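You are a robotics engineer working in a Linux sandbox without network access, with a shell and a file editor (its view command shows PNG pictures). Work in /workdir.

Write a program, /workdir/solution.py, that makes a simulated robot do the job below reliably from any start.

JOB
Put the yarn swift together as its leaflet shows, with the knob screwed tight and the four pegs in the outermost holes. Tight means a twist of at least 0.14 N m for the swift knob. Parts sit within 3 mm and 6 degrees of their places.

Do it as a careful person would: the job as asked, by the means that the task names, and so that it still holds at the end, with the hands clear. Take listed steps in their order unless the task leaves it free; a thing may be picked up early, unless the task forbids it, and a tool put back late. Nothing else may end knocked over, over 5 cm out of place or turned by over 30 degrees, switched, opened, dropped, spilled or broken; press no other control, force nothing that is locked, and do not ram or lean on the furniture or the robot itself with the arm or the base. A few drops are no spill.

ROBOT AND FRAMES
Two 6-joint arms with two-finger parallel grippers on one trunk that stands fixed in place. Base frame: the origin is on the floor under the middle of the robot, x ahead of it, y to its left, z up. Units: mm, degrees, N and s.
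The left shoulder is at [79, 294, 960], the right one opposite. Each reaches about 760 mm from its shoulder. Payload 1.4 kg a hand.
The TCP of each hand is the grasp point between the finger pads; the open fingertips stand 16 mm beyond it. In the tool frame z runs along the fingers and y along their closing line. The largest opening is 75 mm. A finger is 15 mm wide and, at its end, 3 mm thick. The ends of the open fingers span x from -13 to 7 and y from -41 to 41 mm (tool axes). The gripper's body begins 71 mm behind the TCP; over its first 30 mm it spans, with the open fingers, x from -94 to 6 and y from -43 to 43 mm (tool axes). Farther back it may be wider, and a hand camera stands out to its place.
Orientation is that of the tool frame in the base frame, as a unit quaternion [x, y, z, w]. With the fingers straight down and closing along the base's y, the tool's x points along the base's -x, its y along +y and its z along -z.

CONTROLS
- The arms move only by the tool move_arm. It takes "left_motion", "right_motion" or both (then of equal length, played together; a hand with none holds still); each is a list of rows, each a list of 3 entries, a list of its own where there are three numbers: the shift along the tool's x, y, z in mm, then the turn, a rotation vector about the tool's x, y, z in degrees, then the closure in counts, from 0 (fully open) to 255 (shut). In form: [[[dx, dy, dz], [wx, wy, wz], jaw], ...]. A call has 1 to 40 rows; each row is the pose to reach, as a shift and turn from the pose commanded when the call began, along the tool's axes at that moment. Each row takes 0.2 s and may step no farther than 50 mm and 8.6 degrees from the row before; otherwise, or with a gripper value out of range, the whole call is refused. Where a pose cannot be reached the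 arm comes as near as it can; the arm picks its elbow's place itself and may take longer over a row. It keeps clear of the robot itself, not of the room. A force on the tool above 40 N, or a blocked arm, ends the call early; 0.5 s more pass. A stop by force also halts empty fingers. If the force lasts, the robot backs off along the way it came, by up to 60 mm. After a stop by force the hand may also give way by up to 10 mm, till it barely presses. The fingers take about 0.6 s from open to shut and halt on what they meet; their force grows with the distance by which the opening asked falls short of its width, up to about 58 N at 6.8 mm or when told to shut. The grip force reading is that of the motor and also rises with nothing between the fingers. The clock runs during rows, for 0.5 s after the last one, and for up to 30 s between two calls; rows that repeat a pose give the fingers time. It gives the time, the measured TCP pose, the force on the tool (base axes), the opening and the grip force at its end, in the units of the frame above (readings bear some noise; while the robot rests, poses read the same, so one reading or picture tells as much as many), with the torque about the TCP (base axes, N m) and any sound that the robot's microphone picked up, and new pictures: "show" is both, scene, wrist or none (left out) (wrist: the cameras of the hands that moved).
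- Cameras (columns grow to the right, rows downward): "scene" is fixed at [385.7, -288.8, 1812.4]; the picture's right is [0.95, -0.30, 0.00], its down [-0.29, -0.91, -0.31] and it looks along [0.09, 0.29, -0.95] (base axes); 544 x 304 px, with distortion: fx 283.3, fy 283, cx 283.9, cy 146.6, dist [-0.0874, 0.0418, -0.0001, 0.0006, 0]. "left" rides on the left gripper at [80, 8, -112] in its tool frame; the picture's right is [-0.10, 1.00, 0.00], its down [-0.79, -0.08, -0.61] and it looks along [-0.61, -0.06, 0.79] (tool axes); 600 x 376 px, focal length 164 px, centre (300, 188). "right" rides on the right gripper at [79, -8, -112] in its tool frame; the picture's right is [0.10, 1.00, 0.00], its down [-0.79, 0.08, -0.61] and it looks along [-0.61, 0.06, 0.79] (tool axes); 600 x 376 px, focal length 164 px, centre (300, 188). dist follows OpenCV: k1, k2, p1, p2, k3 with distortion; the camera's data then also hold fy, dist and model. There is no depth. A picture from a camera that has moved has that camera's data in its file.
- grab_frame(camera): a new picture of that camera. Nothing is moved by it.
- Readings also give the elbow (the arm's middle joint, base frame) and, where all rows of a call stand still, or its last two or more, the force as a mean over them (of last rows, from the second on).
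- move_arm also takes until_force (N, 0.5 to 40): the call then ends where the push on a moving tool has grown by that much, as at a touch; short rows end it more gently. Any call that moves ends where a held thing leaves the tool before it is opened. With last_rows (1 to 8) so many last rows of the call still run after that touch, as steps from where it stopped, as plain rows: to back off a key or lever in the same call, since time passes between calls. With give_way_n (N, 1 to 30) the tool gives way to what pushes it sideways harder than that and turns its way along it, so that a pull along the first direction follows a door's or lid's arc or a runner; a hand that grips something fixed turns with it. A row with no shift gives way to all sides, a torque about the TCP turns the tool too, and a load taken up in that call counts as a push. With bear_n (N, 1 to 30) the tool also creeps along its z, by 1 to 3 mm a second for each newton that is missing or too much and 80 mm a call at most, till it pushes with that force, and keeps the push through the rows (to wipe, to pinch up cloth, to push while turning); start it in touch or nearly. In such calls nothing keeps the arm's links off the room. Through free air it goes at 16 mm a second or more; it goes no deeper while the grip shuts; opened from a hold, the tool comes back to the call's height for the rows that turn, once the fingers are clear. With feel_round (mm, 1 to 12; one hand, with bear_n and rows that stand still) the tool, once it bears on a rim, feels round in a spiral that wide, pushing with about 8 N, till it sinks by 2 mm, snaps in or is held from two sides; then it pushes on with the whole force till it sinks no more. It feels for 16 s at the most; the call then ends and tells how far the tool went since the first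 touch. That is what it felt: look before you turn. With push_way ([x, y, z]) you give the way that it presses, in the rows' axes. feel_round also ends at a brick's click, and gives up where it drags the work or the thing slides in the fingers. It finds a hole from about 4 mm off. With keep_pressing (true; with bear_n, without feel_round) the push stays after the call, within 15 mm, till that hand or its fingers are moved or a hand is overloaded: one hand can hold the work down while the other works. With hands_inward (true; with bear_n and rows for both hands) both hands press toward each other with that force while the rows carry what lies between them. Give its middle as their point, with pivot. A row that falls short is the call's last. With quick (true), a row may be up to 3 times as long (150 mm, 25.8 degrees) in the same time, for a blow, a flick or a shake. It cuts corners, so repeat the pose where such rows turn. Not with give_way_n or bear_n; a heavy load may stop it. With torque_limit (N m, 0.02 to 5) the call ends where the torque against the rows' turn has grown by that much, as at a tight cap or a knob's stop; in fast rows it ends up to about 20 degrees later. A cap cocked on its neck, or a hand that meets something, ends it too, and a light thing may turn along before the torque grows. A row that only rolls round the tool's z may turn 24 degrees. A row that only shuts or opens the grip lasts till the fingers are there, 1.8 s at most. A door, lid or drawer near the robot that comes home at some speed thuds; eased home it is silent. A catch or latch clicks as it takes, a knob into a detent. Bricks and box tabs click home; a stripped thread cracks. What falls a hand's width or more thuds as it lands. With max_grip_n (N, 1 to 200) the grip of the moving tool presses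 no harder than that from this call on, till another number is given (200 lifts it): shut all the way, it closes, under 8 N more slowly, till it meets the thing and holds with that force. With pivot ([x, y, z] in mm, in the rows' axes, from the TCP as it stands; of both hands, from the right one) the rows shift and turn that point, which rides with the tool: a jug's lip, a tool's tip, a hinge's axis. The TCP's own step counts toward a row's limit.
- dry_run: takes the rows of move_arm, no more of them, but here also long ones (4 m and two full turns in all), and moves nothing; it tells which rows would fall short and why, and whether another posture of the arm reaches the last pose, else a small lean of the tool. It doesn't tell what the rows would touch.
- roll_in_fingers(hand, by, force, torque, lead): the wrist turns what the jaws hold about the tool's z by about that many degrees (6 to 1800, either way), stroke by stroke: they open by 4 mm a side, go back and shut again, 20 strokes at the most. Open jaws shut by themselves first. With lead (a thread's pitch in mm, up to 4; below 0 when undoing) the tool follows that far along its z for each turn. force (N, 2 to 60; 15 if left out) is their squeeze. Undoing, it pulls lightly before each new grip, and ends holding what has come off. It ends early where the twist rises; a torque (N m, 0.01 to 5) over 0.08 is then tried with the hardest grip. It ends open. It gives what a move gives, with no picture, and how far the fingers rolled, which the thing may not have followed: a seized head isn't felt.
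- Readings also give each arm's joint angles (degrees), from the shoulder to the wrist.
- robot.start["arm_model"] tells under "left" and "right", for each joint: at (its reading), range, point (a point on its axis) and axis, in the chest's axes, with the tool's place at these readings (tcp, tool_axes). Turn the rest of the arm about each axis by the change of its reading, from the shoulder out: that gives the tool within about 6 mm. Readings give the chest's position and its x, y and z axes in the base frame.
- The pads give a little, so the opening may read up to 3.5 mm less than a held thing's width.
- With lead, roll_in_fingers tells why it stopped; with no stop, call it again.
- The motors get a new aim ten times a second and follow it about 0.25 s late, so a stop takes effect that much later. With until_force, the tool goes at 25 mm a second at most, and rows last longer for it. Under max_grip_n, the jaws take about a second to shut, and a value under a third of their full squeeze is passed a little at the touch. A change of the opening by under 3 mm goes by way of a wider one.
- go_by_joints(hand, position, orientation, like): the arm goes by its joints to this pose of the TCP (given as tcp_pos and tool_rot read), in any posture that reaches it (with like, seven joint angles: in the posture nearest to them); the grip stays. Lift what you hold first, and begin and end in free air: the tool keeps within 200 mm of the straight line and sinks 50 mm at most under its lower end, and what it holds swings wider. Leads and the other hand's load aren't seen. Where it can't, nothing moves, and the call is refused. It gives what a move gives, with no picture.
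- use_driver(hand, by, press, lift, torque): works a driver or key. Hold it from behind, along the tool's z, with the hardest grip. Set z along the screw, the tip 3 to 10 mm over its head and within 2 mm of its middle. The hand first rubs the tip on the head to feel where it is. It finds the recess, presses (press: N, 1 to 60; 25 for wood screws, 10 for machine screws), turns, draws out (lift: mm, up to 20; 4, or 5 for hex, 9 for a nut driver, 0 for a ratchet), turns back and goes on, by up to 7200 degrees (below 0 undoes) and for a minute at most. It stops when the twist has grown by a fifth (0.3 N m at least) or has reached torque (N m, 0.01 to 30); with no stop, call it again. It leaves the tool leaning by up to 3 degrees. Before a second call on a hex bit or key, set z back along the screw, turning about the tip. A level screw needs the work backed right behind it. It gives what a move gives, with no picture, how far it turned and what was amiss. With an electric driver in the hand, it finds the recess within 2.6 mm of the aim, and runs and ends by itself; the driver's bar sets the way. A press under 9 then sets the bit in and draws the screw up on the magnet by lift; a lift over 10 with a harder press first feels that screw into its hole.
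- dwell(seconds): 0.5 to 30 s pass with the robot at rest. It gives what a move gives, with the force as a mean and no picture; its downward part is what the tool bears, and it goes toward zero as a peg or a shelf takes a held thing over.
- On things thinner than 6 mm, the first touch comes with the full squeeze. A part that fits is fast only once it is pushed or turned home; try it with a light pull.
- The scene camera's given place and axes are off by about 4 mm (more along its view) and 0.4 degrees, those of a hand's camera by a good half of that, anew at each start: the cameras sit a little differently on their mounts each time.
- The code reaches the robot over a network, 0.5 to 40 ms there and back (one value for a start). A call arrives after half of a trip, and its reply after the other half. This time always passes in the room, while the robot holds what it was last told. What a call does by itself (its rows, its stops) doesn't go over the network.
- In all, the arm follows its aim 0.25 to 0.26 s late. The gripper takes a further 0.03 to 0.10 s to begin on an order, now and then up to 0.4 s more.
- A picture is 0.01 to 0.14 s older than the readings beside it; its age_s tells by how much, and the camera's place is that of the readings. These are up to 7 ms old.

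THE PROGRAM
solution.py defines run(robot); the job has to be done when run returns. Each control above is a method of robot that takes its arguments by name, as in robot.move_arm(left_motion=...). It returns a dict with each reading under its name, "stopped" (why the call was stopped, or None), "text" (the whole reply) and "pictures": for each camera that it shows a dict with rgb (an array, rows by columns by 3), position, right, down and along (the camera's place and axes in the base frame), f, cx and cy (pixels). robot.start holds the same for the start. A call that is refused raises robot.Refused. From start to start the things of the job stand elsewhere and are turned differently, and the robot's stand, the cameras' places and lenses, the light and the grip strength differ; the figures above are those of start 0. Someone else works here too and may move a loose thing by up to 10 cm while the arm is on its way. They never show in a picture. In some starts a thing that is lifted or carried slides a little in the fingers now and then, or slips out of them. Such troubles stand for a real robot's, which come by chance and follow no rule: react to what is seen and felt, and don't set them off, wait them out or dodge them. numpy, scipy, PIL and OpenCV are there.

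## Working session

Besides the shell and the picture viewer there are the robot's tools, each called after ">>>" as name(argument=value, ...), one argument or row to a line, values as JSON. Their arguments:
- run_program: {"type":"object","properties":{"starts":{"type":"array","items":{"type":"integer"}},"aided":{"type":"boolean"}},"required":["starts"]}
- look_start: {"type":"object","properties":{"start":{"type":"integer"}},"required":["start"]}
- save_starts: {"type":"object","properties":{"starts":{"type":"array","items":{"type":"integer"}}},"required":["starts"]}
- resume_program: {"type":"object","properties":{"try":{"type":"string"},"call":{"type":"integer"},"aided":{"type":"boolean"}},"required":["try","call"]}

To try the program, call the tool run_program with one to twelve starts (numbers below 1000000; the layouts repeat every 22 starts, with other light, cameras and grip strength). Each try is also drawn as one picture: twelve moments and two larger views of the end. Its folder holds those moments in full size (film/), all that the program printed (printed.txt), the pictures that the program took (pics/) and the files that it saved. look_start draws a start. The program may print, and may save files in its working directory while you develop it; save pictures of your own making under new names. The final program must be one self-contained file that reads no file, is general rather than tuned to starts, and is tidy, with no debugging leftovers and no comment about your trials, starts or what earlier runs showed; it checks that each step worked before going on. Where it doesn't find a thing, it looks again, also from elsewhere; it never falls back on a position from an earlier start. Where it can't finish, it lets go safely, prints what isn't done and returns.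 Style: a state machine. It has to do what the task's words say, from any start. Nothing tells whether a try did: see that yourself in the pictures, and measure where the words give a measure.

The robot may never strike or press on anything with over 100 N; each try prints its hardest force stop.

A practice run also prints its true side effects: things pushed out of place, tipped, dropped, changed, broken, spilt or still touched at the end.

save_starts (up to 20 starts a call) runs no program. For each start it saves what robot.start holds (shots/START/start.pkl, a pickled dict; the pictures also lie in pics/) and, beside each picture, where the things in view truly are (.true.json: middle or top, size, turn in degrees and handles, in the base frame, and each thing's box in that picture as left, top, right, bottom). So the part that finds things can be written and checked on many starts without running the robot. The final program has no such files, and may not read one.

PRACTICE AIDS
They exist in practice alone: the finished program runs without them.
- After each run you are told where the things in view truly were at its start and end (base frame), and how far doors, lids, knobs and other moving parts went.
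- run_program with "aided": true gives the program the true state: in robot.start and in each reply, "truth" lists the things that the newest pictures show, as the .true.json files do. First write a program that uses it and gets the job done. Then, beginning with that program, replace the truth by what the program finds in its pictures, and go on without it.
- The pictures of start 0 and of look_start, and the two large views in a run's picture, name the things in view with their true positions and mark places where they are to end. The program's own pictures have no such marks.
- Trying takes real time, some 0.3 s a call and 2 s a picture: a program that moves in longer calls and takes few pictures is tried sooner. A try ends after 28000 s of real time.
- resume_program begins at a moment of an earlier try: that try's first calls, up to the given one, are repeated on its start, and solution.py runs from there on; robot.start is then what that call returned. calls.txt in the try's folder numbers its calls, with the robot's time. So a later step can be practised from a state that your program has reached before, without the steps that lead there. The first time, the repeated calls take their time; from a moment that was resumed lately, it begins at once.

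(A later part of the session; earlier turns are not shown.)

```bash
cd /workdir; cat src/10_math.py src/20_shapes.py src/30_vision.py
```

```text
"""Puts a yarn swift together as its leaflet shows.

The joints are soft and their readings lie, so all places are measured with the hand cameras:
each picture is matched against the edges of the known parts, which corrects both the places of
the parts and an error model of the arm. Units are mm and degrees; poses are 4 x 4 matrices in a
world frame that is tied to the parts board.
"""
import collections
import copy
import itertools

import cv2
import numpy as np
from scipy.spatial.transform import Rotation

X, Y, Z = np.eye(3)
inv, norm = np.linalg.inv, np.linalg.norm


class Trouble(Exception):
    """A step did not work out."""


class Stopped(Trouble):
    """The robot ended a move early."""


# ---------------------------------------------------------------------------------------- poses

def unit(v):
    return v / (norm(v, axis=-1, keepdims=True) + 1e-12)


def rot(v):
    """Rotation matrices of rotation vectors."""
    v = np.asarray(v, float)
    return Rotation.from_rotvec(v.reshape(-1, 3), degrees=True).as_matrix().reshape(v.shape + (3,))


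def spin(axis, angle):
    return rot(np.multiply.outer(angle, axis))


def pose(R=np.eye(3), p=(0, 0, 0)):
    T = np.zeros(np.broadcast_shapes(np.shape(R)[:-2], np.shape(p)[:-1]) + (4, 4))
    T[..., :3, :3], T[..., :3, 3], T[..., 3, 3] = R, p, 1
    return T


def shift(p):
    return pose(p=p)


def twist(x):
    """The pose of a shift and a rotation vector."""
    x = np.asarray(x, float)
    return pose(rot(x[..., 3:]), x[..., :3])


def untwist(T):
    return np.concatenate([T[..., :3, 3], Rotation.from_matrix(T[..., :3, :3]).as_rotvec(degrees=True)], -1)


def about(point, R):
    """The motion that turns by R round a point."""
    return shift(point) @ pose(R) @ shift(-np.asarray(point))


def apply(T, points):
    moved = np.atleast_2d(points) @ T[..., :3, :3].swapaxes(-1, -2) + T[..., None, :3, 3]
    return moved[..., 0, :] if np.ndim(points) == 1 else moved


def frame(axes, origin):
    return pose(Rotation.from_matrix(np.transpose(axes)).as_matrix(), origin)


def between(A, B, shares):
    """Poses on the straight way from A to B."""
    return A @ twist(np.multiply.outer(shares, untwist(inv(A) @ B)))


def above(T, height):
    return shift(np.multiply.outer(height, Z)) @ T


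def eased(length, speed):
    """Shares of a way, one a row, that begin and end slowly."""
    n = int(length / speed * 1.5) + 2
    return .5 - .5 * np.cos(np.pi * np.arange(1, n + 1) / n)


def bearing(v):
    return np.degrees(np.arctan2(v[..., 1], v[..., 0]))


def wrap(angle, period=360):
    return (angle + period / 2) % period - period / 2


def lean(T):
    return np.degrees(np.arccos(np.clip(T[2, 2], -1, 1)))


def upright(T):
    """The pose T without its lean."""
    return pose(spin(Z, bearing(T[:3, 0])), T[:3, 3])


def aim(heading, pitch, roll=0.):
    """Tool axes with the fingers down, then leant toward the heading by pitch, and sideways by roll."""
    return spin(Z, heading) @ spin(-Y, pitch) @ np.diag([-1., 1., -1.]) @ spin(X, roll)


def grid(*axes):
    return np.array(list(itertools.product(*axes)), float)


def root(cov):
    values, vectors = np.linalg.eigh(cov)
    return vectors * np.sqrt(np.maximum(values, 0))


# ---------------------------------------------------------------------------------------- parts

TABLE_TOP, BOARD_TOP = 740., 749.
BOARD_HALF = np.array([400.1, 149.8])
BOLT_TIP = 82.
PIN = 16.
NOTCH = dict(foot=10., upper=9.)
OUTER_HOLE = 200.
WEIGHTS = dict(foot=1.15, spacer=.25, lower=1.8, upper=1.8)

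UNKNOWN, BLUE, BIRCH, BEECH, WALNUT, NYLON, BLACK, STEEL, HOLE = range(9)
COLOURS = np.array([[128, 128, 128], [105, 128, 142], [190, 168, 122], [180, 142, 90], [125, 85, 62],
                    [215, 212, 200], [50, 50, 52], [128, 128, 128], [60, 40, 22]], float)


class Shape:
    """Boxes and upright cylinders, with the edges that a camera sees of them."""

    def __init__(self, length, width, height):
        self.length, self.width, self.height = length, width, height
        self.boxes, self.rounds, self.holes, self.edges = [], [], [], []

    @staticmethod
    def segment(a, b, step=4.):
        a, b = np.array(a, float), np.array(b, float)
        n = max(3, round(norm(b - a) / step))
        return a + np.outer(np.arange(n) + .5, b - a) / n, np.tile((b - a) / n, (n, 1))

    def ring(self, x, z, radius, n):
        out = spin(Z, np.arange(n) * 360 / n)
        self.edges.append((out[:, :, 0] * radius + (x, 0, z), out[:, :, 1] * 2 * np.pi * radius / n))

    def prism(self, outline, half):
        for (x0, z0), (x1, z1) in zip(outline, outline[1:] + outline[:1]):
            self.edges += [self.segment((x0, y, z0), (x1, y, z1)) for y in (-half, half)]
            self.edges.append(self.segment((x0, -half, z0), (x0, half, z0)))

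    def hole(self, x, z, radius):
        self.holes.append((x, z, radius))
        self.ring(x, z, radius, 14)

    def round(self, radius, low, high, material, rims=()):
        self.rounds.append((radius, low, high, material))
        for z in rims:
            self.ring(0, z, radius, 28)

    def outline(self, eye):
        """Points and tangents of all edges, with the flanks of the cylinders as seen from the eye."""
        edges = list(self.edges)
        for radius, low, high, _ in self.rounds:
            half = np.degrees(np.arccos(radius / max(norm(eye[:2]), radius)))
            for foot in spin(Z, bearing(eye) + np.array([-half, half]))[:, :, 0] * radius:
                edges.append(self.segment(foot + Z * low, foot + Z * high, 3.))
        return np.vstack([p for p, _ in edges]), np.vstack([t for _, t in edges])

    def cast(self, eye, rays):
        """For each ray: how far it goes, the material that it meets and whether that faces up."""
        depth, material, top = np.full(len(rays), np.inf), np.zeros(len(rays), int), np.zeros(len(rays), bool)
        with np.errstate(all='ignore'):
            spans = []
            for low, high, stuff in self.boxes:
                a, b = (low - eye) / rays, (high - eye) / rays
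                near = np.minimum(a, b)
                spans.append((near.max(1), np.maximum(a, b).min(1), near[:, 2], stuff))
            square, middle = (rays[:, :2] ** 2).sum(1), -rays[:, :2] @ eye[:2]
            for radius, low, high, stuff in self.rounds:
                half = np.sqrt(middle ** 2 - square * (eye[:2] @ eye[:2] - radius ** 2))
                a, b = (low - eye[2]) / rays[:, 2], (high - eye[2]) / rays[:, 2]
                cap = np.minimum(a, b)
                spans.append((np.maximum((middle - half) / square, cap),
                              np.minimum((middle + half) / square, np.maximum(a, b)), cap, stuff))
            for enter, leave, cap, stuff in spans:
                hit = (enter < leave) & (enter > 0) & (enter < depth)
                depth[hit], material[hit], top[hit] = enter[hit], stuff, (enter == cap)[hit]
            met = eye + rays * depth[:, None]
            for x, z, radius in self.holes:
                through = eye + rays * ((z - eye[2]) / rays[:, 2:])
                material[top & (abs(met[:, 2] - z) < 1.5) & (np.hypot(through[:, 0] - x, through[:, 1]) < radius)] = HOLE
        return depth, material, top

    def distance(self, points):
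        gaps = [abs(points - np.add(low, high) / 2) - np.subtract(high, low) / 2 for low, high, _ in self.boxes]
        gaps += [np.stack([norm(points[..., :2], axis=-1) - radius,
                           abs(points[..., 2] - (low + high) / 2) - (high - low) / 2], -1)
                 for radius, low, high, _ in self.rounds]
        return np.min([norm(np.maximum(g, 0), axis=-1) + np.minimum(g.max(-1), 0) for g in gaps], 0)

    def hull(self):
        """Points that stand for the shape when it is carried past other things."""
        half = self.width / 2
        if self.boxes:
            return grid(np.linspace(-.5, .5, self.length // 14) * self.length, (-half, half), (0, self.height))
        around = spin(Z, np.arange(0, 360, 60))[:, :, 0] * half
        return np.vstack([around + Z * z for z in np.linspace(0, self.height, 2 + self.height // 25)])


def notched_bar(length, width, height, notch, notch_up, material, holes):
    shape = Shape(length, width, height)
    end, side, gap, low, high, middle = length / 2 - .1, width / 2 - .1, notch / 2 + .1, .85, height - .3, height / 2
    whole, cut = (low, high) if notch_up else (high, low)
    shape.prism([(-end, whole), (end, whole), (end, cut), (gap, cut), (gap, middle), (-gap, middle), (-gap, cut),
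                 (-end, cut)], side)
    shape.boxes += [((-end, -side, low), (-gap, side, high), material), ((gap, -side, low), (end, side, high), material),
                    ((-gap - 1, -side, min(whole, middle)), (gap + 1, side, max(whole, middle)), material)]
    for x, radius in holes:
        shape.hole(x, middle if notch_up and x == 0 else high, radius)
    return shape


def disc(radius, height, below, above, bore, material):
    """A short cylinder whose rounded rims show `below` and `above` mm inside its faces."""
    shape = Shape(2 * radius, 2 * radius, height)
    shape.round(radius, below, height - above, material, (below, height - above))
    if bore:
        shape.hole(0, height, bore)
    return shape


def make_shapes():
    holes = [(0, 4.1)] + [(x * side, 3.85) for x in (120, 160, OUTER_HOLE) for side in (-1, 1)]
    base = notched_bar(220, 36, 20, 36.7, True, WALNUT, [])
    base.round(3.3, 10, BOLT_TIP, STEEL)
    peg = Shape(13.7, 13.7, 126)
    peg.round(3.8, 0, PIN, WALNUT)
    peg.round(6.85, PIN, 110, WALNUT, (PIN,))
    peg.round(8.5, 115, 121, WALNUT)
    rack = Shape(200, 32, 20)
    rack.prism([(-100.2, 0), (100.2, 0), (100.2, 20.1), (-100.2, 20.1)], 16.1)
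    rack.boxes.append(((-100.2, -16.1, 0), (100.2, 16.1, 20.1), BIRCH))
    board = Shape(800, 300, 0)
    corners = np.c_[BOARD_HALF * [(-1, -1), (1, -1), (1, 1), (-1, 1)], np.zeros(4)]
    board.edges += [Shape.segment(a, b, 6.) for a, b in zip(corners, np.roll(corners, 1, 0))]
    board.boxes += [(corners[0] - Z * .2, corners[2], BLUE), (corners[0] - Z * 9, corners[2] - Z * .2, BIRCH),
                    (corners[0] - (16, 16, 12), corners[2] + (16, 16, -9), BIRCH)]
    return dict(board=board, rack=rack, base=base, peg=peg,
                foot=notched_bar(220, 36, 20, 36.7, False, WALNUT, [(0, 4.4)]),
                lower=notched_bar(440, 30, 18, 30.6, True, BEECH, holes),
                upper=notched_bar(440, 30, 18, 30.6, False, BEECH, holes),
                spacer=disc(18., 22, 1.46, .35, 4.1, NYLON),
                washer=disc(13.85, 12, 1., .3, 4.25, WALNUT),
                knob=disc(15.2, 20, 1., 2.2, 0, BLACK))


SHAPES = make_shapes()


class Node:
    """A pose relative to a parent, with its uncertainty and the correction of a fit under way."""

    def __init__(self, T, parent=None, sigma=0., kind=None):
        self.T, self.parent, self.kind = T, parent, kind
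        self.cov = np.diag(np.square(sigma) * np.ones(6))
        self.fix = np.zeros(6)

    @property
    def shape(self):
        return SHAPES[self.kind]

    def world(self):
        local = self.T @ twist(self.fix) if self.fix.any() else self.T
        return local if self.parent is None else self.parent.world() @ local

    def lineage(self):
        return [self] + (self.parent.lineage() if self.parent else [])

    def doubt(self, sigma, axes=None):
        """Add uncertainty, given in the node's own axes or in those of a world pose."""
        T = np.eye(4) if axes is None else inv(self.world()) @ axes
        R = T[:3, :3]
        spread = np.block([[R, np.radians(np.cross(T[:3, 3], R.T).T)], [np.zeros((3, 3)), R]]) * sigma
        self.cov = self.cov + spread @ spread.T

    def put(self, T, parent, sigma):
        """Place the node at the world pose T, to ride on the parent from now on."""
        self.T, self.parent = T if parent is None else inv(parent.world()) @ T, parent
        self.cov = np.diag(np.square(sigma) * np.ones(6))


# --------------------------------------------------------------------------------------- vision

TINTS = np.array([[1 / 3, 1 / 3, 1 / 3], [1, 0, -1], [-.5, 1, -.5]], np.float32).T
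SCATTER = np.vstack([np.zeros(6), np.random.default_rng(0).normal(size=(1500, 6))])


def tints(rgb):
    """Log brightness and two log colour ratios; their differences don't depend on the light."""
    return np.log(np.maximum(rgb, 0) + 6) @ TINTS


def sample(image, uv):
    return cv2.remap(image, uv.astype(np.float32), None, cv2.INTER_CUBIC, borderMode=cv2.BORDER_REPLICATE)


def select(edges, which):
    return {key: value[which] for key, value in edges.items()}


class View:
    """One picture, taken from the pose of a node."""

    def __init__(self, picture, node):
        self.node, self.f, self.centre = node, picture['f'], np.array([picture['cx'] - .5, picture['cy'] - .5])
        rgb = picture['rgb']
        if picture.get('dist') is not None:
            lens, plain = (np.array([[self.f, 0, self.centre[0]], [0, f, self.centre[1]], [0, 0, 1]])
                           for f in (picture.get('fy', self.f), self.f))
            rgb = cv2.undistort(rgb, lens, np.array(picture['dist'], float), None, plain)
        self.rgb = rgb.astype(np.float32)
        self.soft = cv2.GaussianBlur(self.rgb, (0, 0), .7)
        self.slopes, self.hidden = {}, np.ones(rgb.shape[:2], np.uint8)
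        self.hidden[3:-3, 3:-3] = 0

    def project(self, points):
        seen = apply(inv(self.node.world()), points)
        return seen[..., :2] / np.maximum(seen[..., 2:], 1.) * self.f + self.centre, seen

    def pixels(self, uv):
        rows, columns = self.hidden.shape
        return (uv[..., 1] + .5).clip(0, rows - 1).astype(int), (uv[..., 0] + .5).clip(0, columns - 1).astype(int)

    def shows(self, uv, hulls=()):
        """Whether these pixels are neither left out nor behind one of the hulls."""
        hidden = self.hidden.copy()
        for points in hulls:
            self.hide(points, hidden)
        return hidden[self.pixels(uv)] == 0

    def hide(self, points, mask=None):
        """Leave out what lies behind the convex hull of these points."""
        uv, seen = self.project(points)
        if (seen[:, 2] > 1).any():
            hull = cv2.convexHull(np.round(uv[seen[:, 2] > 1].clip(-9000, 9000)).astype(np.int32))
            cv2.polylines(cv2.fillConvexPoly(self.hidden if mask is None else mask, hull, 1), [hull], True, 1, 3)

    def cast(self, things, uv):
        camera = self.node.world()
        rays = unit(np.c_[(uv - self.centre) / self.f, np.ones(len(uv))] @ camera[:3, :3].T)
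        depth, material, top = np.full(len(uv), np.inf), np.zeros(len(uv), int), np.ones(len(uv), bool)
        for thing in things:
            into = inv(thing.world())
            d, m, t = thing.shape.cast(apply(into, camera[:3, 3]), rays @ into[:3, :3].T)
            hit = d < depth
            depth[hit], material[hit], top[hit] = d[hit], m[hit], t[hit]
        return depth, material, top

    def facing(self, points, tangents):
        """Pixels of edge points, the normals there and the length that each stands for."""
        uv, seen = self.project(points)
        along = (self.project(points + tangents * .01)[0] - uv) * 100
        return uv, unit(along[:, ::-1] * (-1, 1)), norm(along, axis=1) * (seen[:, 2] > 25)

    def edges(self, things, of=None):
        """The edges that the picture should show, with the change of tint expected across each."""
        eye, parts = self.node.world()[:3, 3], []
        for index, thing in enumerate(things):
            if of is None or thing in of:
                T = thing.world()
                points, tangents = thing.shape.outline(apply(inv(T), eye))
                parts.append((apply(T, points), tangents @ T[:3, :3].T, np.full(len(points), index)))
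        points, tangents, owner = (np.concatenate(column) for column in zip(*parts))
        uv, normal, span = self.facing(points, tangents)
        e = dict(point=points, uv=uv, normal=normal, owner=owner, weight=np.minimum(span / 4, 1))
        e = select(e, (span > 0) & self.shows(uv))
        e = select(e, self.cast(things, e['uv'])[0] > norm(e['point'] - eye, axis=1) - 1.)
        beside = e['uv'] + np.multiply.outer([-.8, .8, -2.2, 2.2], e['normal'])
        material, top = (a.reshape(4, -1) for a in self.cast(things, beside.reshape(-1, 2))[1:])
        tint = np.log(COLOURS[material] * np.where(top | (material == HOLE), 1, .75)[..., None]) @ TINTS
        e['expect'] = (tint[1] - tint[0]) * ~np.isin(material[:2], (UNKNOWN, STEEL)).any(0)[:, None]
        alone = ((material[:2] == material[2:]) & (top[:2] == top[2:])).all(0)
        e['weight'] *= np.where(alone, 1, .25) * np.where(material[0] != material[1], 1, .25 * (top[0] != top[1]))
        return select(e, e['weight'] > 0)

    def measure(self, e, reach):
        """Offsets and scores of the three likeliest edges within reach of each expected one."""
        steps = np.arange(-reach - 2, reach + 2.01, .5)
        uv = e['uv'][:, None] + steps[:, None] * e['normal'][:, None]
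        along = e['normal'][:, None, ::-1] * (-1, 1)
        profile = sum(sample(self.soft, uv + k * along) for k in (-1, 0, 1)) / 3
        slope = norm(profile[:, 2:] - profile[:, :-2], axis=2)
        before, here, after = slope[:, 2:-4], slope[:, 3:-3], slope[:, 4:-2]
        tint = tints(profile)
        change = tint[:, 8:] - tint[:, :-8]
        size, wanted = norm(change, axis=2), norm(e['expect'], axis=1)[:, None]
        alike = np.einsum('nsk,nk->ns', unit(change), unit(e['expect']))
        score = np.where(wanted > 0, np.clip(2 * alike - .6, 0, 1) * np.minimum(size / np.maximum(.6 * wanted, .15), 1),
                         np.minimum(2 * size, .6))
        score *= (here >= before) * (here > after) * np.clip((here - 2) / 6, 0, 1)
        score *= self.shows(uv[:, 2:-6]) * self.shows(uv[:, 6:-2])
        score *= np.sqrt(here / (cv2.dilate(here, np.ones((1, 11))) + 1e-6))
        offset = steps[4:-4] + np.clip(.25 * (before - after) / np.minimum(before - 2 * here + after, -1e-6), -.5, .5)
        best = np.argsort(-score, axis=1)[:, :3]
        return np.take_along_axis(offset, best, 1), np.take_along_axis(score, best, 1)

    def agreement(self, e, points, blur):
        """How much of the edges e the picture bears out at each of several sets of points."""
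        if blur not in self.slopes:
            tint = cv2.GaussianBlur(tints(self.rgb), (0, 0), blur)
            self.slopes[blur] = np.dstack([cv2.Sobel(tint, -1, 1, 0), cv2.Sobel(tint, -1, 0, 1)]) * blur * .47
            self.slopes[blur][self.hidden > 0] = 0
        probe = unit(e['expect']) / np.maximum(norm(e['expect'], axis=1), .3)[:, None]
        probe = np.hstack([probe * e['normal'][:, :1], probe * e['normal'][:, 1:]])
        found = np.einsum('knc,nc->kn', self.slopes[blur][self.pixels(self.project(points)[0])], probe)
        return np.tanh(found) @ e['weight']


def align(views, things, node):
    """Search the node's uncertainty coarsely for the pose that suits the pictures best."""
    carries_camera = node in views[0].node.lineage()
    moved = [thing for thing in things if (node in thing.lineage()) != carries_camera]
    spread, unspread = root(node.cov), np.linalg.pinv(node.cov, 1e-9)
    for scale, blur in ((1.3, 3.), (.5, 2.), (.2, 1.3)):
        edges = [view.edges(things, moved) for view in views]
        edges = [select(e, e['weight'] * norm(e['expect'], axis=1) > .05) for e in edges]
        count = sum(len(e['uv']) for e in edges)
        if count < 6:
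            return
        edges = [select(e, slice(None, None, 1 + count // 300)) for e in edges]
        fixes = node.fix + scale * SCATTER @ spread.T
        now = node.world()
        motions = now @ inv(twist(node.fix)) @ twist(fixes) @ inv(now)
        score = sum(view.agreement(e, apply(inv(motions) if carries_camera else motions, e['point']), blur)
                    for view, e in zip(views, edges) if len(e['uv'])) / sum(e['weight'].sum() for e in edges)
        node.fix = fixes[np.argmax(score - .003 * ((fixes @ unspread) * fixes).sum(1))]


class Fit:
    """The corrections of all uncertain nodes, or only of some, that lay the things' edges on those seen."""

    def __init__(self, views, things, reaches=(5, 3, 2), *only):
        self.views, self.things, self.only = views, things, only or None
        lineages = (item.lineage() for item in things + [view.node for view in views])
        self.nodes = [node for node in only or dict.fromkeys(itertools.chain(*lineages)) if node.cov.any()]
        self.roots = [root(node.cov) for node in self.nodes]
        self.x = np.concatenate([np.linalg.pinv(r, 1e-5) @ node.fix for r, node in zip(self.roots, self.nodes)])
        self.information = np.eye(len(self.x))
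        self.seen, self.matched = np.zeros((2, len(things)))
        for reach in reaches:
            self.improve(reach)
        for node in self.nodes:
            node.fix = np.zeros(6)

    def rates(self, view, e):
        """How far each edge moves across itself in the picture, for each unknown."""
        seen = view.project(e['point'])[1]
        pull = np.c_[e['normal'], -(e['normal'] * seen[:, :2]).sum(1) / seen[:, 2]] * view.f / seen[:, 2:]
        pull = pull @ view.node.world()[:3, :3].T
        columns = []
        for node, spread in zip(self.nodes, self.roots):
            T = node.world()
            sign = np.array([node in t.lineage() for t in self.things], float)[e['owner']] - (node in view.node.lineage())
            moment = np.radians(np.cross(e['point'] - T[:3, 3], pull))
            columns.append(np.c_[pull @ T[:3, :3], moment @ T[:3, :3]] @ spread * sign[:, None])
        return np.hstack(columns)

    def improve(self, reach):
        found = [(view, view.edges(self.things, self.only)) for view in self.views]
        found = [(self.rates(view, e), *view.measure(e, reach), e['weight'], e['owner'])
                 for view, e in found if len(e['uv'])]
        if not found:
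            return
        rates, offsets, scores, weight, owner = (np.concatenate(column) for column in zip(*found))
        step, rows = np.zeros(len(self.x)), np.arange(len(rates))
        for width in np.geomspace(reach * .8, max(.5, reach * .2), 7):
            trust = scores / (1 + ((offsets - (rates @ step)[:, None]) / width) ** 2) ** 2
            chosen = rows, trust.argmax(1)
            gain = trust[chosen] * weight / max(width, .7) ** 2
            self.information = rates.T @ (rates * gain[:, None]) + np.eye(len(step))
            step = np.linalg.solve(self.information, rates.T @ (gain * offsets[chosen]) - self.x)
        self.x += step
        for node, spread, x in zip(self.nodes, self.roots, self.x.reshape(-1, 6)):
            node.fix = spread @ x
        good = (abs(offsets[chosen] - rates @ step) < 1) & (scores[chosen] > .25)
        self.seen, self.matched = (np.bincount(owner, w, len(self.things)) for w in (weight, weight * good))

    def shown(self, *things):
        """How much edge of these things the pictures should show, in pieces of four pixels."""
        return sum(self.seen[self.things.index(thing)] for thing in things)

    def match(self, *things):
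        """The share of that edge which was found."""
        return sum(self.matched[self.things.index(thing)] for thing in things) / (self.shown(*things) + 1e-6)

    def corrected(self, node):
        i = self.nodes.index(node)
        return node.T @ twist(self.roots[i] @ self.x[6 * i:6 * i + 6])

    def keep(self):
        cov = inv(self.information)
        for i, (node, spread) in enumerate(zip(self.nodes, self.roots)):
            node.T = self.corrected(node)
            node.cov = spread @ cov[6 * i:6 * i + 6, 6 * i:6 * i + 6] @ spread.T
```

```bash
cd /workdir; cat src/40_hand.py; cat dev/mk dev/head.py dev/full.py dev/lg
```

```text
# ----------------------------------------------------------------------------------------- arms

class Kinematics:
    """The arm as its readings describe it."""

    JOINTS = [0, 1, 3, 4, 5, 6]

    def __init__(self, start, side):
        model, chest = start['arm_model'][side], frame(start['chest axes'], start['chest position'])
        self.at, self.limits, points, axes = (np.array(model[key], float)[self.JOINTS]
                                              for key in ('at', 'range', 'point', 'axis'))
        self.points, self.axes = apply(chest, points), unit(axes @ chest[:3, :3].T)
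        self.tool = chest @ frame(model['tool_axes'], model['tcp'])
        self.outward = np.cross(self.axes[1], Z)
        self.wrist = self.points[4] + self.axes[4] * ((self.points[5] - self.points[4]) @ self.axes[4])
        upper, fore = self.flat(np.diff(self.points[1:4], axis=0))
        self.length, self.straight = abs(upper) + abs(fore), self.at[2] + np.angle(fore / upper, True)

    def flat(self, v):
        """Vectors in the plane of the arm, as complex numbers."""
        return v @ self.outward + 1j * v[..., 2]

    def links(self, q):
        R = rot(self.axes * (q - self.at)[..., None])
        turns = pose(R, self.points - (R @ self.points[..., None])[..., 0])
        return np.stack(list(itertools.accumulate(np.moveaxis(turns, -3, 0), np.matmul)), -3)

    def forward(self, q):
        return self.links(q)[..., -1, :, :] @ self.tool

    def screws(self, q):
        """The joints' axes and the motion of the TCP for a radian of each."""
        links = self.links(q)
        axes = (links[..., :3, :3] @ self.axes[..., None])[..., 0]
        points = (links[..., :3, :3] @ self.points[..., None])[..., 0] + links[..., :3, 3]
        return axes, np.cross(axes, (links[..., -1:, :, :] @ self.tool)[..., :3, 3] - points)

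    def inverse(self, T):
        """Joint angles with the elbow up, and the mm of reach left."""
        def angle(a, b, axis):
            return np.degrees(np.arctan2(np.cross(a, b) @ axis, b @ a))

        p, flat = self.points, self.flat
        wrist = apply(T @ inv(self.tool), self.wrist) - p[0]
        turn = wrap(bearing(wrist) - bearing(self.outward))
        back = spin(-Z, turn)
        wrist, R = (back @ wrist[..., None])[..., 0] + p[0], back @ T[..., :3, :3]
        pitch = np.angle(flat(R[..., 2]) / flat(self.tool[:3, 2]))
        target = flat(wrist - p[1]) - flat(self.wrist - p[3]) * np.exp(1j * pitch)
        upper, fore = flat(p[2] - p[1]), flat(p[3] - p[2])
        a, b, c = abs(upper), abs(fore), abs(target)
        rise = np.angle(target) + np.arccos(np.clip((a * a + c * c - b * b) / (2 * a * c), -1, 1))
        shoulder = np.angle(upper) - rise
        elbow = np.angle(fore) - np.angle(target - a * np.exp(1j * rise)) - shoulder
        R = spin(self.axes[1], np.degrees(pitch)) @ R
        sway = angle(self.tool[:3, 2], R[..., 2], self.axes[4])
        roll = angle(self.tool[:3, 0], (spin(-self.axes[4], sway) @ R)[..., 0], self.axes[5])
        q = self.at + np.stack([turn * self.axes[0, 2], *np.degrees([shoulder, elbow, -pitch - shoulder - elbow]),
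                                sway, roll], -1)
        q[..., 5] = wrap(q[..., 5])
        return q, a + b - c


class Calibration:
    """A Kalman filter for the difference between where the tool is read and where it is.

    Each joint has an offset, a scale error, play and a sag under load. The joints' errors also hold
    a shift of the tool that about cancels what the offsets do to its place. The arm's foot and the
    tool are each a little off, and a last term takes up what holds only near the present posture.
    """

    JOINTS, SHIFT, FOOT, TOOL, LOCAL = slice(27), slice(24, 27), slice(27, 33), slice(33, 39), slice(39, 45)
    SIGMA = np.r_[np.c_[(.5, 1.2, 1.2, 3.5, 3, 3), [.4] * 6, (.2, .1, .1, .1, .1, .1), [.4] * 6].ravel(),
                  4, 4, 4, 6, 6, 4, .6, 1.2, .7, 1, 1, 1, .3, .3, .3, .8, .8, .8, .15, .15, .15]
    MIDDLE = np.array([0, 30, 75, 70, 90, 0])

    def __init__(self, kinematics):
        self.kinematics = kinematics
        spread = np.diag(self.SIGMA)
        spread[self.SHIFT, :24:4] = -np.radians(kinematics.screws(self.MIDDLE)[1].T) * self.SIGMA[:24:4]
        self.prior = spread @ spread.T
        self.x, self.cov = np.zeros(len(self.SIGMA)), self.prior

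    def terms(self, q, lag):
        """The error of each joint for a unit of each unknown."""
        axes, motions = self.kinematics.screws(q)
        own = np.stack(np.broadcast_arrays(1., (q - self.MIDDLE) / 57, np.tanh(lag / .2), -motions[..., 2] / 300), -1)
        shifts = np.degrees(inv(np.concatenate([motions, axes], -1))[..., :3, :].swapaxes(-1, -2))
        return np.concatenate([(np.eye(6)[:, :, None] * own[..., None, :, :]).reshape(q.shape + (24,)), shifts], -1)

    def offsets(self, q, lag):
        return self.terms(q, lag) @ self.x[self.JOINTS]

    def ends(self):
        origin = shift(self.kinematics.points[0])
        return origin @ twist(self.x[self.FOOT]) @ inv(origin), twist(self.x[self.TOOL] + self.x[self.LOCAL])

    def forward(self, true_q):
        foot, tool = self.ends()
        return foot @ self.kinematics.forward(true_q) @ tool

    def reading(self, true_q, lag=0., rounds=4):
        """What the joints read at these true angles, and the mm of reach that the shift uses up there."""
        straight = self.kinematics.straight
        q = np.maximum(true_q - self.x[:24:4], (-360, -360, 45, -360, 20, -360))
        for _ in range(rounds):
            terms = self.terms(q, lag)
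            shifted = terms[..., self.SHIFT] @ self.x[self.SHIFT]
            plain, bend = true_q - terms[..., :24] @ self.x[:24], q[..., 2] - straight
            strength, wanted = shifted[..., 2] * bend, plain[..., 2] - straight
            bend = np.maximum((wanted + np.sqrt(np.maximum(wanted ** 2 - 4 * strength, 0))) / 2, 5)
            extra = strength / bend - shifted[..., 2]
            q = plain - shifted - np.multiply.outer(extra, (0, -.5, 1, -.5, 0, 0))
        return q, np.maximum(strength, 0) * np.radians(1) ** 2 * self.kinematics.length / 2

    def inverse(self, T):
        """True joint angles for world poses, and the room left: mm of reach or degrees to a limit."""
        foot, tool = self.ends()
        q, reach = self.kinematics.inverse(inv(foot) @ T @ inv(tool))
        read, used = self.reading(q, rounds=2)
        low, high = self.kinematics.limits.T
        return q, np.minimum(reach - used, 2 * np.minimum(np.minimum(q, read) - low, high - np.maximum(q, read)).min(-1))

    def rates(self, q, lag):
        """The tool's motion, in its own axes, for each unknown."""
        true_q = q + self.offsets(q, lag)
        T = self.kinematics.forward(true_q)
        axes, motions = self.kinematics.screws(true_q)
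        axes, motions = np.vstack([axes, np.zeros((3, 3)), np.eye(3)]), np.radians(motions)
        motions = np.vstack([motions, np.eye(3), np.radians(np.cross(np.eye(3), T[:3, 3] - self.kinematics.points[0]))])
        screws = np.c_[motions @ T[:3, :3], axes @ T[:3, :3]].T
        return np.c_[screws[:, :6] @ self.terms(q, lag), screws[:, 6:], np.eye(6), np.eye(6)]

    def moved(self, degrees):
        fade = np.ones(len(self.x))
        fade[self.LOCAL] = np.exp(-degrees / 25 - .02)
        self.x *= fade
        self.cov = self.cov * np.outer(fade, fade) + np.diag((1 - fade ** 2 + 2e-5) * self.SIGMA ** 2)

    def learn(self, q, lag, T, cov):
        """Take over a tool pose T, known to within cov, that a fit has made of this filter's own guess."""
        for _ in range(3):
            rates = self.rates(q, lag)
            guess = rates @ self.cov @ rates.T
            gain = self.cov @ rates.T @ inv(guess)
            self.x += gain @ untwist(inv(self.forward(q + self.offsets(q, lag))) @ T)
        self.cov = self.cov - gain @ (guess - cov) @ gain.T


OPEN = 74.9
FINGERTIP = np.array([7., 0., 16.4])
MOUNTS = dict(left=(79.56, 7.84, -111.79, -28.44, -31.37, 91.79), right=(79.49, -7.8, -111.35, -30.58, -27.72, 81.09))
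FINGER_OUTLINE = np.array([[11., 20.57, -61.85], [7.42, 23.96, -54.83], [6.63, 7.24, -12.75], [6.93, 1.6, 16.42],
                           [-1.26, -.07, 15.44], [-14.67, -.02, 3.84], [-50.98, 2.07, -39.08]])
FINGER_SECTIONS = [(16, -2, 3), (8, -11, 3.5), (0, -18, 5), (-13, -29, 7.5), (-27, -41, 13), (-40, -52, 18), (-55, -75, 24)]
FINGER = np.vstack([grid(np.linspace(far, 7, 3), (0, thick), (z,)) for z, far, thick in FINGER_SECTIONS])


def on_both_fingers(points, width):
    return [(points + Y * width / 2) * (1, side, 1) for side in (-1, 1)]


def gripper_balls(width):
    """Centres and radii of balls that stand for the fingers, the body, the wrist and the camera."""
    body = grid(np.linspace(-88, 2, 6), np.linspace(-1, 1, 7) * (37 + width / 4), (-68, -92))
    rest = [(-44, 0, -120, 34), (-44, 0, -166, 38), (82, 0, -114, 24), (50, 0, -122, 10), (25, 0, -128, 10)]
    fingers = np.vstack(on_both_fingers(FINGER, width))
    return np.vstack([np.c_[fingers, np.zeros(len(fingers))], np.c_[body, np.full(len(body), 8)], rest])


class FingerView(View):
    """A picture in which the outline of the open fingers is looked for, in the tool's frame."""

    def edges(self, things, of=None):
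        parts = [(points, tangents * side) for side, outline in zip((-1, 1), on_both_fingers(FINGER_OUTLINE, OPEN))
                 for points, tangents in map(Shape.segment, outline, outline[1:])]
        points, tangents = (np.vstack(column) for column in zip(*parts))
        uv, normal, _ = self.facing(points, tangents)
        return dict(point=points, uv=uv, normal=normal, owner=np.zeros(len(uv), int), weight=np.ones(len(uv)),
                    expect=np.tile(X * .6, (len(uv), 1)))


class Hand:
    """One arm with its gripper and camera, moved in the world frame."""

    FRICTION = np.array([[-.2, -1., -.45, -.35, -.38, -.33], [.25, .62, .35, .33, .48, .33]])
    STIFFNESS = np.array([1400, 1400, 1400, 350, 250, 250])

    def __init__(self, robot, side):
        self.robot, self.side = robot, side
        self.kinematics = Kinematics(robot.start, side)
        self.calibration = Calibration(self.kinematics)
        self.node = Node(np.eye(4))
        self.mount = Node(twist(MOUNTS[side]), None, (2.2, 2.2, 2.2, .25, .25, .25))
        self.finger_views = [FingerView(robot.start['pictures'][side], self.mount)]
        self.command = self.q = self.joints_of(robot.start)
        self.jaw, self.adrift, self.strain = 0, False, np.zeros(6)
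        self.load = self.hold = self.origin = None
        self.read(robot.start)

    @property
    def T(self):
        return self.node.T

    @property
    def lag(self):
        return self.command - self.q

    @property
    def true_q(self):
        return self.q + self.calibration.offsets(self.q, self.lag)

    def joints_of(self, reply):
        R = Rotation.from_quat(reply[self.side + '_tool_rot']).as_matrix()
        return self.kinematics.inverse(pose(R, reply[self.side + '_tcp_pos']))[0]

    def read(self, reply):
        last, self.q = self.q, self.joints_of(reply)
        self.width = reply[self.side + '_width']
        self.force, self.torque = (np.array(reply[self.side + key]) for key in ('_wrist_force', '_torque'))
        self.predict(norm(self.q - last))

    def predict(self, degrees_moved):
        self.calibration.moved(degrees_moved)
        self.node.T = self.calibration.forward(self.true_q)
        rates = self.calibration.rates(self.q, self.lag)
        self.node.cov = rates @ self.calibration.cov @ rates.T

    def unsettle(self):
        """Trust the calibration less."""
        self.calibration.cov = self.calibration.cov + .05 * self.calibration.prior
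        self.predict(0.)

    def limbs(self):
        """Sets of points whose hulls hold the arm's links."""
        links, cube = self.kinematics.links(self.true_q), grid(*[(-1, 1)] * 3)
        joints = [apply(link, point) for link, point in zip(links, self.kinematics.points[:5])]
        balls = gripper_balls(OPEN)
        gripper = apply(self.T, (balls[:, None, :3] + (balls[:, None, 3:] + 8) * cube).reshape(-1, 3))
        return [np.vstack([a + 48 * cube, b + 48 * cube]) for a, b in zip(joints, joints[1:])] + [gripper]

    def measure_mount(self, picture):
        """Find where the camera sits, from the open fingers in its pictures."""
        self.finger_views.append(FingerView(picture, self.mount))
        fingers = [Node(np.eye(4))]
        align(self.finger_views[-1:], fingers, self.mount)
        fit = Fit(self.finger_views, fingers, (3, 2))
        if fit.match(*fingers) > .4:
            fit.keep()
            self.finger_views = None

    def view(self):
        """A new picture from the hand's camera, with the gripper left out."""
        picture = self.robot.grab_frame(camera=self.side)['pictures'][self.side]
        self.predict(0.)
        if self.finger_views and self.width > OPEN - 1:
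            self.measure_mount(picture)
        view = View(picture, Node(self.mount.T, self.node))
        for part in (FINGER[:24], FINGER[18:]):
            for finger in on_both_fingers(part, self.width):
                view.hide(apply(self.T, finger))
        slides = max(52, self.width / 2 + 25)
        for block in (((-60, 11), (-slides, slides), (-58, -66)), ((-60, 0), (-47, 47), (-66, -105)),
                      ((-60, -12), (-33, 33), (-95, -170))):
            view.hide(apply(self.T, grid(*block)))
        return view

    def learn(self):
        self.calibration.learn(self.q, self.lag, self.node.T, self.node.cov)

    def send(self, commands, jaws, **options):
        """Play joint commands, one a row; raises Stopped if the robot stops on the way."""
        rows, last_jaw, way = [], self.jaw, np.vstack([self.command, commands])
        tools, errors = self.kinematics.forward(way), self.calibration.offsets(way, 0.)
        for last, command, jaw, step, change in zip(way, commands, jaws, untwist(inv(tools[:-1]) @ tools[1:]),
                                                    np.diff(errors, axis=0)):
            n = int(max(norm(step[:3]) / 44, norm(step[3:]) / 7.8, abs(change).max() / .9)) + 1
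            rows += [(last + (command - last) * k / n, jaw if k == n else last_jaw) for k in range(1, n + 1)]
            last_jaw = jaw
        for first in range(0, len(rows), 40):
            part, jaws = zip(*rows[first:first + 40])
            steps = untwist(inv(self.kinematics.forward(self.command)) @ self.kinematics.forward(np.array(part)))
            motion = [[step[:3].tolist(), step[3:].tolist(), int(jaw)] for step, jaw in zip(steps, jaws)]
            reply = self.robot.move_arm(**{self.side + '_motion': motion}, **options)
            self.command, self.jaw = part[-1], jaws[-1]
            if reply['stopped']:
                self.command, self.adrift = self.joints_of(reply), True
            self.read(reply)
            if reply['stopped']:
                raise Stopped(f"the {self.side} arm stopped: {reply['stopped']}")

    def lead(self, path):
        """Commands for a path of true joint angles, each ahead by what friction will hold the joint back."""
        weight, middle = (WEIGHTS.get(self.load.kind, 0), apply(self.load.T, Z * 9)) if self.load else (0, np.zeros(3))
        axes, motions = self.kinematics.screws(path)
        levers = self.kinematics.forward(path)[:, None, :3, :3] @ middle
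        sags = weight * (motions + np.cross(axes, levers))[..., 2] / self.STIFFNESS
        held_back, lags = np.clip(self.lag - self.strain - sags[0], *self.FRICTION * 1.8), []
        for step, sag in zip(np.diff(np.vstack([self.true_q, path]), axis=0), sags):
            change = np.where(step > 0, self.FRICTION[1], self.FRICTION[0]) - held_back
            held_back = held_back + change * np.minimum(abs(step) / np.where(change * step > 0, .3, 1.), 1)
            lags.append(sag + held_back)
        return self.calibration.reading(path, np.array(lags))[0] + lags

    def follow(self, path, jaw=None, push=(0, 0, 0), at=None, **options):
        """Go along a path of true joint angles, with the soft joints strained so as to push with a force (N)."""
        axes, motions = self.kinematics.screws(path)
        moment = np.zeros(3) if at is None else np.cross(at - self.T[:3, 3], push)
        strain = (motions @ push + axes @ moment) / self.STIFFNESS
        commands, jaws = self.lead(path) + strain, np.broadcast_to(self.jaw if jaw is None else jaw, len(path))
        self.strain = strain[-1]
        self.send([*commands, commands[-1]], [*jaws, jaws[-1]], **options)

    def trace(self, tools, wait=0, **options):
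        """Go through poses, one a row, after some rows in which only the fingers move."""
        path = self.calibration.inverse(tools)[0]
        self.follow(np.vstack([np.tile(self.true_q, (wait, 1)), path]), **options)

    def line(self, goal, speed=12., **options):
        """Go straight to a pose, by at most `speed` mm a row."""
        step = untwist(inv(self.T) @ goal)
        shares = eased(max(norm(step[:3]) / speed, norm(step[3:]) / 4), 1)
        path, room = self.calibration.inverse(between(self.T, goal, shares))
        if room[-1] < 1 or room.min() < min(room[0], 1) - 1:
            raise Trouble(f'the {self.side} arm cannot reach that far')
        self.follow(path, **options)

    def grip(self, width, force=200., rows=4):
        self.send([self.command] * rows, [jaw_for(width)] * rows, max_grip_n=force)

    def anchor(self):
        """After a stop the commanded pose is unknown: name it anew. Only in free air."""
        T = self.kinematics.forward(self.q)
        reply = self.robot.go_by_joints(hand=self.side, position=T[:3, 3].tolist(),
                                        orientation=Rotation.from_matrix(T[:3, :3]).as_quat().tolist())
        self.command, self.adrift = self.q, False
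        self.read(reply)


def jaw_for(width):
    return round(float(np.interp(width, (0, 16, 31.2, 46, OPEN), (255, 200, 150, 100, 0))))


#!/bin/bash
cd /workdir; cat src/*.py "$@" > solution.py
# ---- development harness (never part of the final file)
import pickle, json, os, io, sys, time
np.set_printoptions(linewidth=220, suppress=True, precision=2)
_G = globals()
class _P(pickle.Pickler):
    def persistent_id(self, o):
        if isinstance(o, type) and _G.get(o.__name__) is o and o.__module__ == _G['Node'].__module__: return ('cls', o.__name__)
        if isinstance(o, Rec): return ('robot',)
    def reducer_override(self, o):
        t = type(o)
        if _G.get(t.__name__) is t and t.__module__ == _G['Node'].__module__ and not isinstance(o, (Rec, BaseException)):
            return object.__new__, (t,), o.__dict__
        return NotImplemented
class _U(pickle.Unpickler):
    def persistent_load(self, p):
        return _G[p[1]] if p[0] == 'cls' else self.robot
def save_state(obj, name):
    with open(name, 'wb') as f: _P(f).dump(obj)
def load_state(name, robot):
    u = _U(open(name, 'rb')); u.robot = robot; return u.load()
def _pack(r):
    r = dict(r)
    r['pictures'] = {k: dict(p, rgb=cv2.imencode('.png', p['rgb'])[1]) for k, p in (r.get('pictures') or {}).items()}
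    return r
def _unpack(r):
    r = dict(r)
    r['pictures'] = {k: dict(p, rgb=cv2.imdecode(p['rgb'], 1)) for k, p in r['pictures'].items()}
    return r
class Rec:
    "records all replies; counts calls"
    def __init__(self, robot, n=0):
        self.r, self.start, self.Refused, self.n, self.last = robot, robot.start, robot.Refused, n, robot.start
        self.f = open('replies.pkl', 'wb'); pickle.dump((n, 'start', {}, _pack(robot.start)), self.f); self.truth = {}; self.spent = {}
    def __getattr__(self, name):
        def call(**kw):
            t0 = time.time(); r = getattr(self.r, name)(**kw); self.n += 1; self.last = r; self.spent[name] = self.spent.get(name, 0) + time.time() - t0
            pickle.dump((self.n, name, kw, _pack(r)), self.f); self.f.flush()
            for t in r.get('truth') or []: self.truth[t['name']] = t
            if r.get('stopped'): print('  STOP', self.n, r['text'][:300])
            return r
        return call
def read_replies(path):
    out = []
    with open(path, 'rb') as f:
        try:
            while True: out.append(pickle.load(f))
        except EOFError: return out
class Replay(Rec):
    class Refused(Exception): pass
    def __init__(self, path, n=0):
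        self.log = {x[0]: x for x in read_replies(path)}; self.n = max(n, min(self.log)); self.start = self.last = _unpack(self.log[self.n][3]); self.truth = {}
    def __getattr__(self, name):
        def call(**kw):
            self.n += 1
            if self.n not in self.log or self.log[self.n][1] != name: raise SystemExit(f'replay ends at {self.n} {name}')
            self.last = _unpack(self.log[self.n][3])
            for t in self.last.get('truth') or []: self.truth[t['name']] = t
            return self.last
        return call
def overlay(view, things, z=2):
    im = view.rgb.copy(); im[view.hidden > 0] *= .8
    im = cv2.resize(im.astype(np.uint8)[:, :, ::-1], None, fx=z, fy=z, interpolation=cv2.INTER_CUBIC)
    e = view.edges(things)
    if len(e['uv']):
        off, sc = view.measure(e, 2); good = ((abs(off) < 1) & (sc > .25)).any(1)
        for p, g in zip(e['uv'], good):
            cv2.circle(im, tuple(np.round(((p + .5) * z - .5) * 16).astype(int)), 9, (0, 255, 0) if g else (0, 0, 255), -1, cv2.LINE_AA, 4)
    return im
OVERLAY = [None]
def draw_fit(f):
    if OVERLAY[0] is not None:
        os.makedirs(OVERLAY[0][1], exist_ok=True)
        cv2.imwrite(f'{OVERLAY[0][1]}/{OVERLAY[0][0].n:04d}.jpg', overlay(f.views[-1], f.things)[::-1, ::-1], [1, 92])
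_keep = Fit.keep
def _keep2(self):
    _keep(self)
    if not isinstance(self.views[0], FingerView): draw_fit(self)
Fit.keep = _keep2
def true_things(s):
    T = {}
    for ss in (s % 22, s % 22 + 22):
        for c in ('scene', 'left', 'right'):
            p = f'/workdir/shots/{ss}/pics/000_{c}.true.json'
            if os.path.exists(p):
                for t in json.load(open(p))['things']: T.setdefault((t['name'], round(t['centre'][0]) if t['name'] == 'swift arm' else 0), t)
    return T
def things_from_truth(s):
    T = true_things(s)
    lo = min((t for t in T.values() if t['name'] == 'swift arm'), key=lambda t: t['centre'][0])
    c = np.array(lo['centre']) + [-65, -30, -9]; th = {}
    B = th['board'] = Node(pose(spin(Z, -90), c), None, 0, 'board')
    th['rack'] = Node(shift((-255, -50, 0)), B, 0, 'rack')
    th['base'] = Node(pose(spin(Z, -45), c + [-50, 0, 0]), None, ON_PLANE, 'base')
    th['lower'] = Node(pose(spin(Z, -90), c + [65, 30, 0]), None, ON_PLANE, 'lower')
    th['upper'] = Node(pose(spin(Z, -90), c + [126, -30, 0]), None, ON_PLANE, 'upper')
    for i in range(4): th[f'peg{i}'] = Node(shift((-180 - 50 * i, -50, 4)), B, (.3, .3, 0, 1, 1, 0), 'peg')
    for t in T.values():
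        n = t['name'].split()[-1]
        if n in ('foot', 'spacer', 'washer', 'knob'):
            th[n] = Node(pose(spin(Z, t['yaw']), (*t['centre'][:2], t['centre'][2] - SHAPES[n].height / 2)), None, ON_PLANE if not t['tilt'] else (2, 2, 2, 15, 15, 1), n)
    return th
def start_number():
    return int(os.getcwd().split('start')[-1])
def tw(T): return untwist(T).round(2)
import builtins, traceback
_LOG = open('log.txt', 'w')
def log(*a): builtins.print(*a, file=_LOG); _LOG.flush()
def say(*a): builtins.print(*a); log(*a)
def _true(self, part, c):
    ts = [t for t in self.robot.last.get('truth') or [] if t['name'].split()[-1] == part.kind or t['name'] == 'swift arm' and part.kind == ('upper' if t['tilt'] > 90 else 'lower')]
    if not ts: return ''
    t = min(ts, key=lambda t: norm(t['centre'] - c)); return f" TRUE d{(c - t['centre']).round(1)} y{t['yaw']:.0f} t{t['tilt']}"
LOOK = Bench.look
def _look(self, hand, part=None, *a, **kw):
    f = LOOK(self, hand, part, *a, **kw); fr = sys._getframe(1); part = part or hand.load
    if fr.f_code.co_name == 'sight': fr = fr.f_back
    o = f"{self.robot.n:4d} {hand.side[0]} {fr.f_code.co_name:9s} " + ('FAIL' if f is None else f'{f.match(*f.things):.2f}') + f" {hand.T[:3,3].round(0)} F{hand.force.round(0)} w{hand.width}"
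    if part is not None and f is not None and part in f.things:
        W = part.world(); c = apply(W, Z * part.shape.height / 2)
        o += f" {part.kind} {f.match(part):.2f}/{f.shown(part):.0f} {c.round(1)} y{bearing(W[:3,0]):.1f} t{lean(W):.1f}" + _true(self, part, c)
    if hand.load and fr.f_code.co_name != 'pick' and self.holder: o += f" miss{untwist(inv(self.holder.world()) @ hand.load.world() @ inv(self.place)).round(1)[3:]}{(apply(inv(self.holder.world()), hand.load.world()[:3,3]) - self.place[:3,3]).round(1)}"
    log(o); return f
Bench.look = _look
def desc(p):
    if p is None: return 'NONE'
    G=p.grasp; return f"{p.part.kind} {p.hand.side[0]} c{p.cost:4.1f} off{G[0,3]:4.0f} z{G[2,3]:.0f} pitch{np.degrees(np.arcsin(-G[2,0])):3.0f} roll{np.degrees(np.arcsin(G[2,1])):3.0f} seat{p.seat:2d}"
def _t(self): return self.robot.last.get('t') or self.robot.__dict__.get('tt', 0)
def _state(name):
    old = getattr(Job, name)
    def state(self):
        if name in ('choose', 'insert', 'recover'):
            v, t = self.view, self.trouble; self.view = None
            self.trouble = None; self.saved = (name, str(t), getattr(t, 'part', None)); save_state(self, f'state_{self.robot.n}.pkl'); self.view, self.trouble = v, t
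        if name != 'choose': log(f'== {self.robot.n} t{_t(self)} {name} {self.step}')
        try: return old(self)
        except (Trouble, self.robot.Refused) as e:
            say(f'!! {self.robot.n} {self.step}/{name}: {str(e)[:150]}', [f.name for f in traceback.extract_tb(e.__traceback__)[2:5]]); raise
        finally:
            if name == 'begin' and 'board' in self.things: log(report(self, start_number()))
    setattr(Job, name, state)
for _n in 'begin choose fetch bring_in_reach insert verify screw_down inspect recover withdraw give_up'.split(): _state(_n)
def _note(cls, name, f):
    old = getattr(cls, name)
    def m(self, *a, **k):
        r = old(self, *a, **k); log(f'{self.robot.n:4d}   {name}', f(self, r, *a)); return r
    setattr(cls, name, m)
_note(Job, 'planned', lambda s, r: desc(s.plan))
_note(Worker, 'wiggle', lambda s, r, h, seat, *a: f'{s.miss(h, seat)[:3].round(1)} F{h.force}')
_note(Worker, 'feel', lambda s, r, h, seat, *a: f'{s.miss(h, seat)[:3].round(1)} F{h.force}')
_note(Worker, 'stroke', lambda s, r, *a: r) if 0 else 0
_note(Worker, 'turn_arms', lambda s, r, a: f"{a:.0f} skew {s.skew():.1f}")
_note(Finder, 'find', lambda s, r, n, *a: f"{n} {r} " + (f"{s.things[n].T[:3,3].round(0)} y{bearing(s.things[n].T[:3,0]):.0f} t{lean(s.things[n].T):.0f}" if r else ''))
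_send = Hand.send
def send(self, *a, **k):
    _send(self, *a, **k); self.robot.tt = self.robot.last['t']; fr = sys._getframe(1)
    while fr.f_code.co_name in ('follow', 'trace', 'line', 'grip', 'rise'): fr = fr.f_back
    snd = [l for l in self.robot.last['text'].split('\n') if not l.startswith(('left', 'right', 'chest', 't:')) and l.strip()]
    if snd: log(f'{self.robot.n:4d}   {fr.f_code.co_name} TEXT', str(snd)[:200])
    if fr.f_code.co_name == 'tighten' and 'push' not in k and self.width < 40: log(f'{self.robot.n:4d}   twist {self.torque[2]} F{self.force}')
Hand.send = send
def report(b, s):
    th = things_from_truth(s); B = b.things['board'].T; W = th['board'].T @ inv(B)
    o = f'board {(B[:2,3]-th["board"].T[:2,3]).round(0)} {bearing(B[:3,0])+90:.1f} '
    for n in BARS + DISCS:
        if n not in b.things: o += f'| {n} NONE '; continue
        if n not in th: o += f'| {n} ?? '; continue
        c = lambda T: apply(T, Z * min(SHAPES[n].height, 22) / 2)
        d = c(W @ b.things[n].world()) - c(th[n].world())
        if norm(d) > 2.5: o += f'| {n} {d.round(0)} '
        if lean(b.things[n].T) > 2: o += f'({n} {lean(b.things[n].T):.0f}) '
    return o
RESUME = None
_note(Worker, 'pull', lambda s, r, p: r)
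def run(robot):
    if RESUME:
        path = RESUME[start_number()]
        n = int(path.split('_')[-1].split('.')[0]); robot = Rec(robot, n); b = load_state('/workdir/runs/' + path, robot)
        b.__dict__.setdefault('moves', collections.Counter())
        name, text, part = b.saved; b.trouble = Lost(part) if part else Trouble(text); b.begin = getattr(b, name)
    else:
        robot = Rec(robot); b = Job(robot)
    OVERLAY[0] = (robot, 'ov'); t = time.time()
    b.run(); say('END', b.left_to_do(), dict(b.failures), f'real {time.time() - t:.0f} cpu {time.process_time():.0f}')
#!/bin/bash
# condensed log: state lines with the kinds of calls between them
python - "$@" <<'PY'
import sys,glob,re,itertools
for a in sys.argv[1:]:
  for p in sorted(glob.glob(f'/workdir/runs/{a}*/log.txt')):
    print(p.split('/')[-2]); cur=None; out=[]
    for l in open(p):
        w=l.split()
        if l.startswith('=='): out.append([f"{w[1]} {w[2]} {w[3]} {w[4]}:",[]])
        elif l.startswith('!!') or l.startswith('END') or l.startswith('board'): out.append([l.strip()[:150],[]])
        elif len(w)>2 and out:
            k=w[2] if w[1] in 'lr' else w[1]
            if k=='planned': k='('+' '.join(w[3:]).replace(' ','')[:28]+')' if w[2]!='NONE' else 'NONE'
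            if 'FAIL' in w: k+='FAIL'
            if k=='twist': k='tw'
            if k!='find' and k!='overlook' and k!='verify': out[-1][1].append(k)
    line=''
    for h,ks in out:
        s=' '.join(k+(str(n) if n>1 else '') for k,n in ((k,len(list(g))) for k,g in itertools.groupby(ks)))
        if 'screw_down' in h: s=f"{ks.count('tighten')} strokes"
        if ' verify ' in h and not s: continue
        if ' insert ' in h: line+=' >'+h.split()[0]+' '+s; continue
        if line: print(line)
        line=h+' '+s
    print(line)
PY
```

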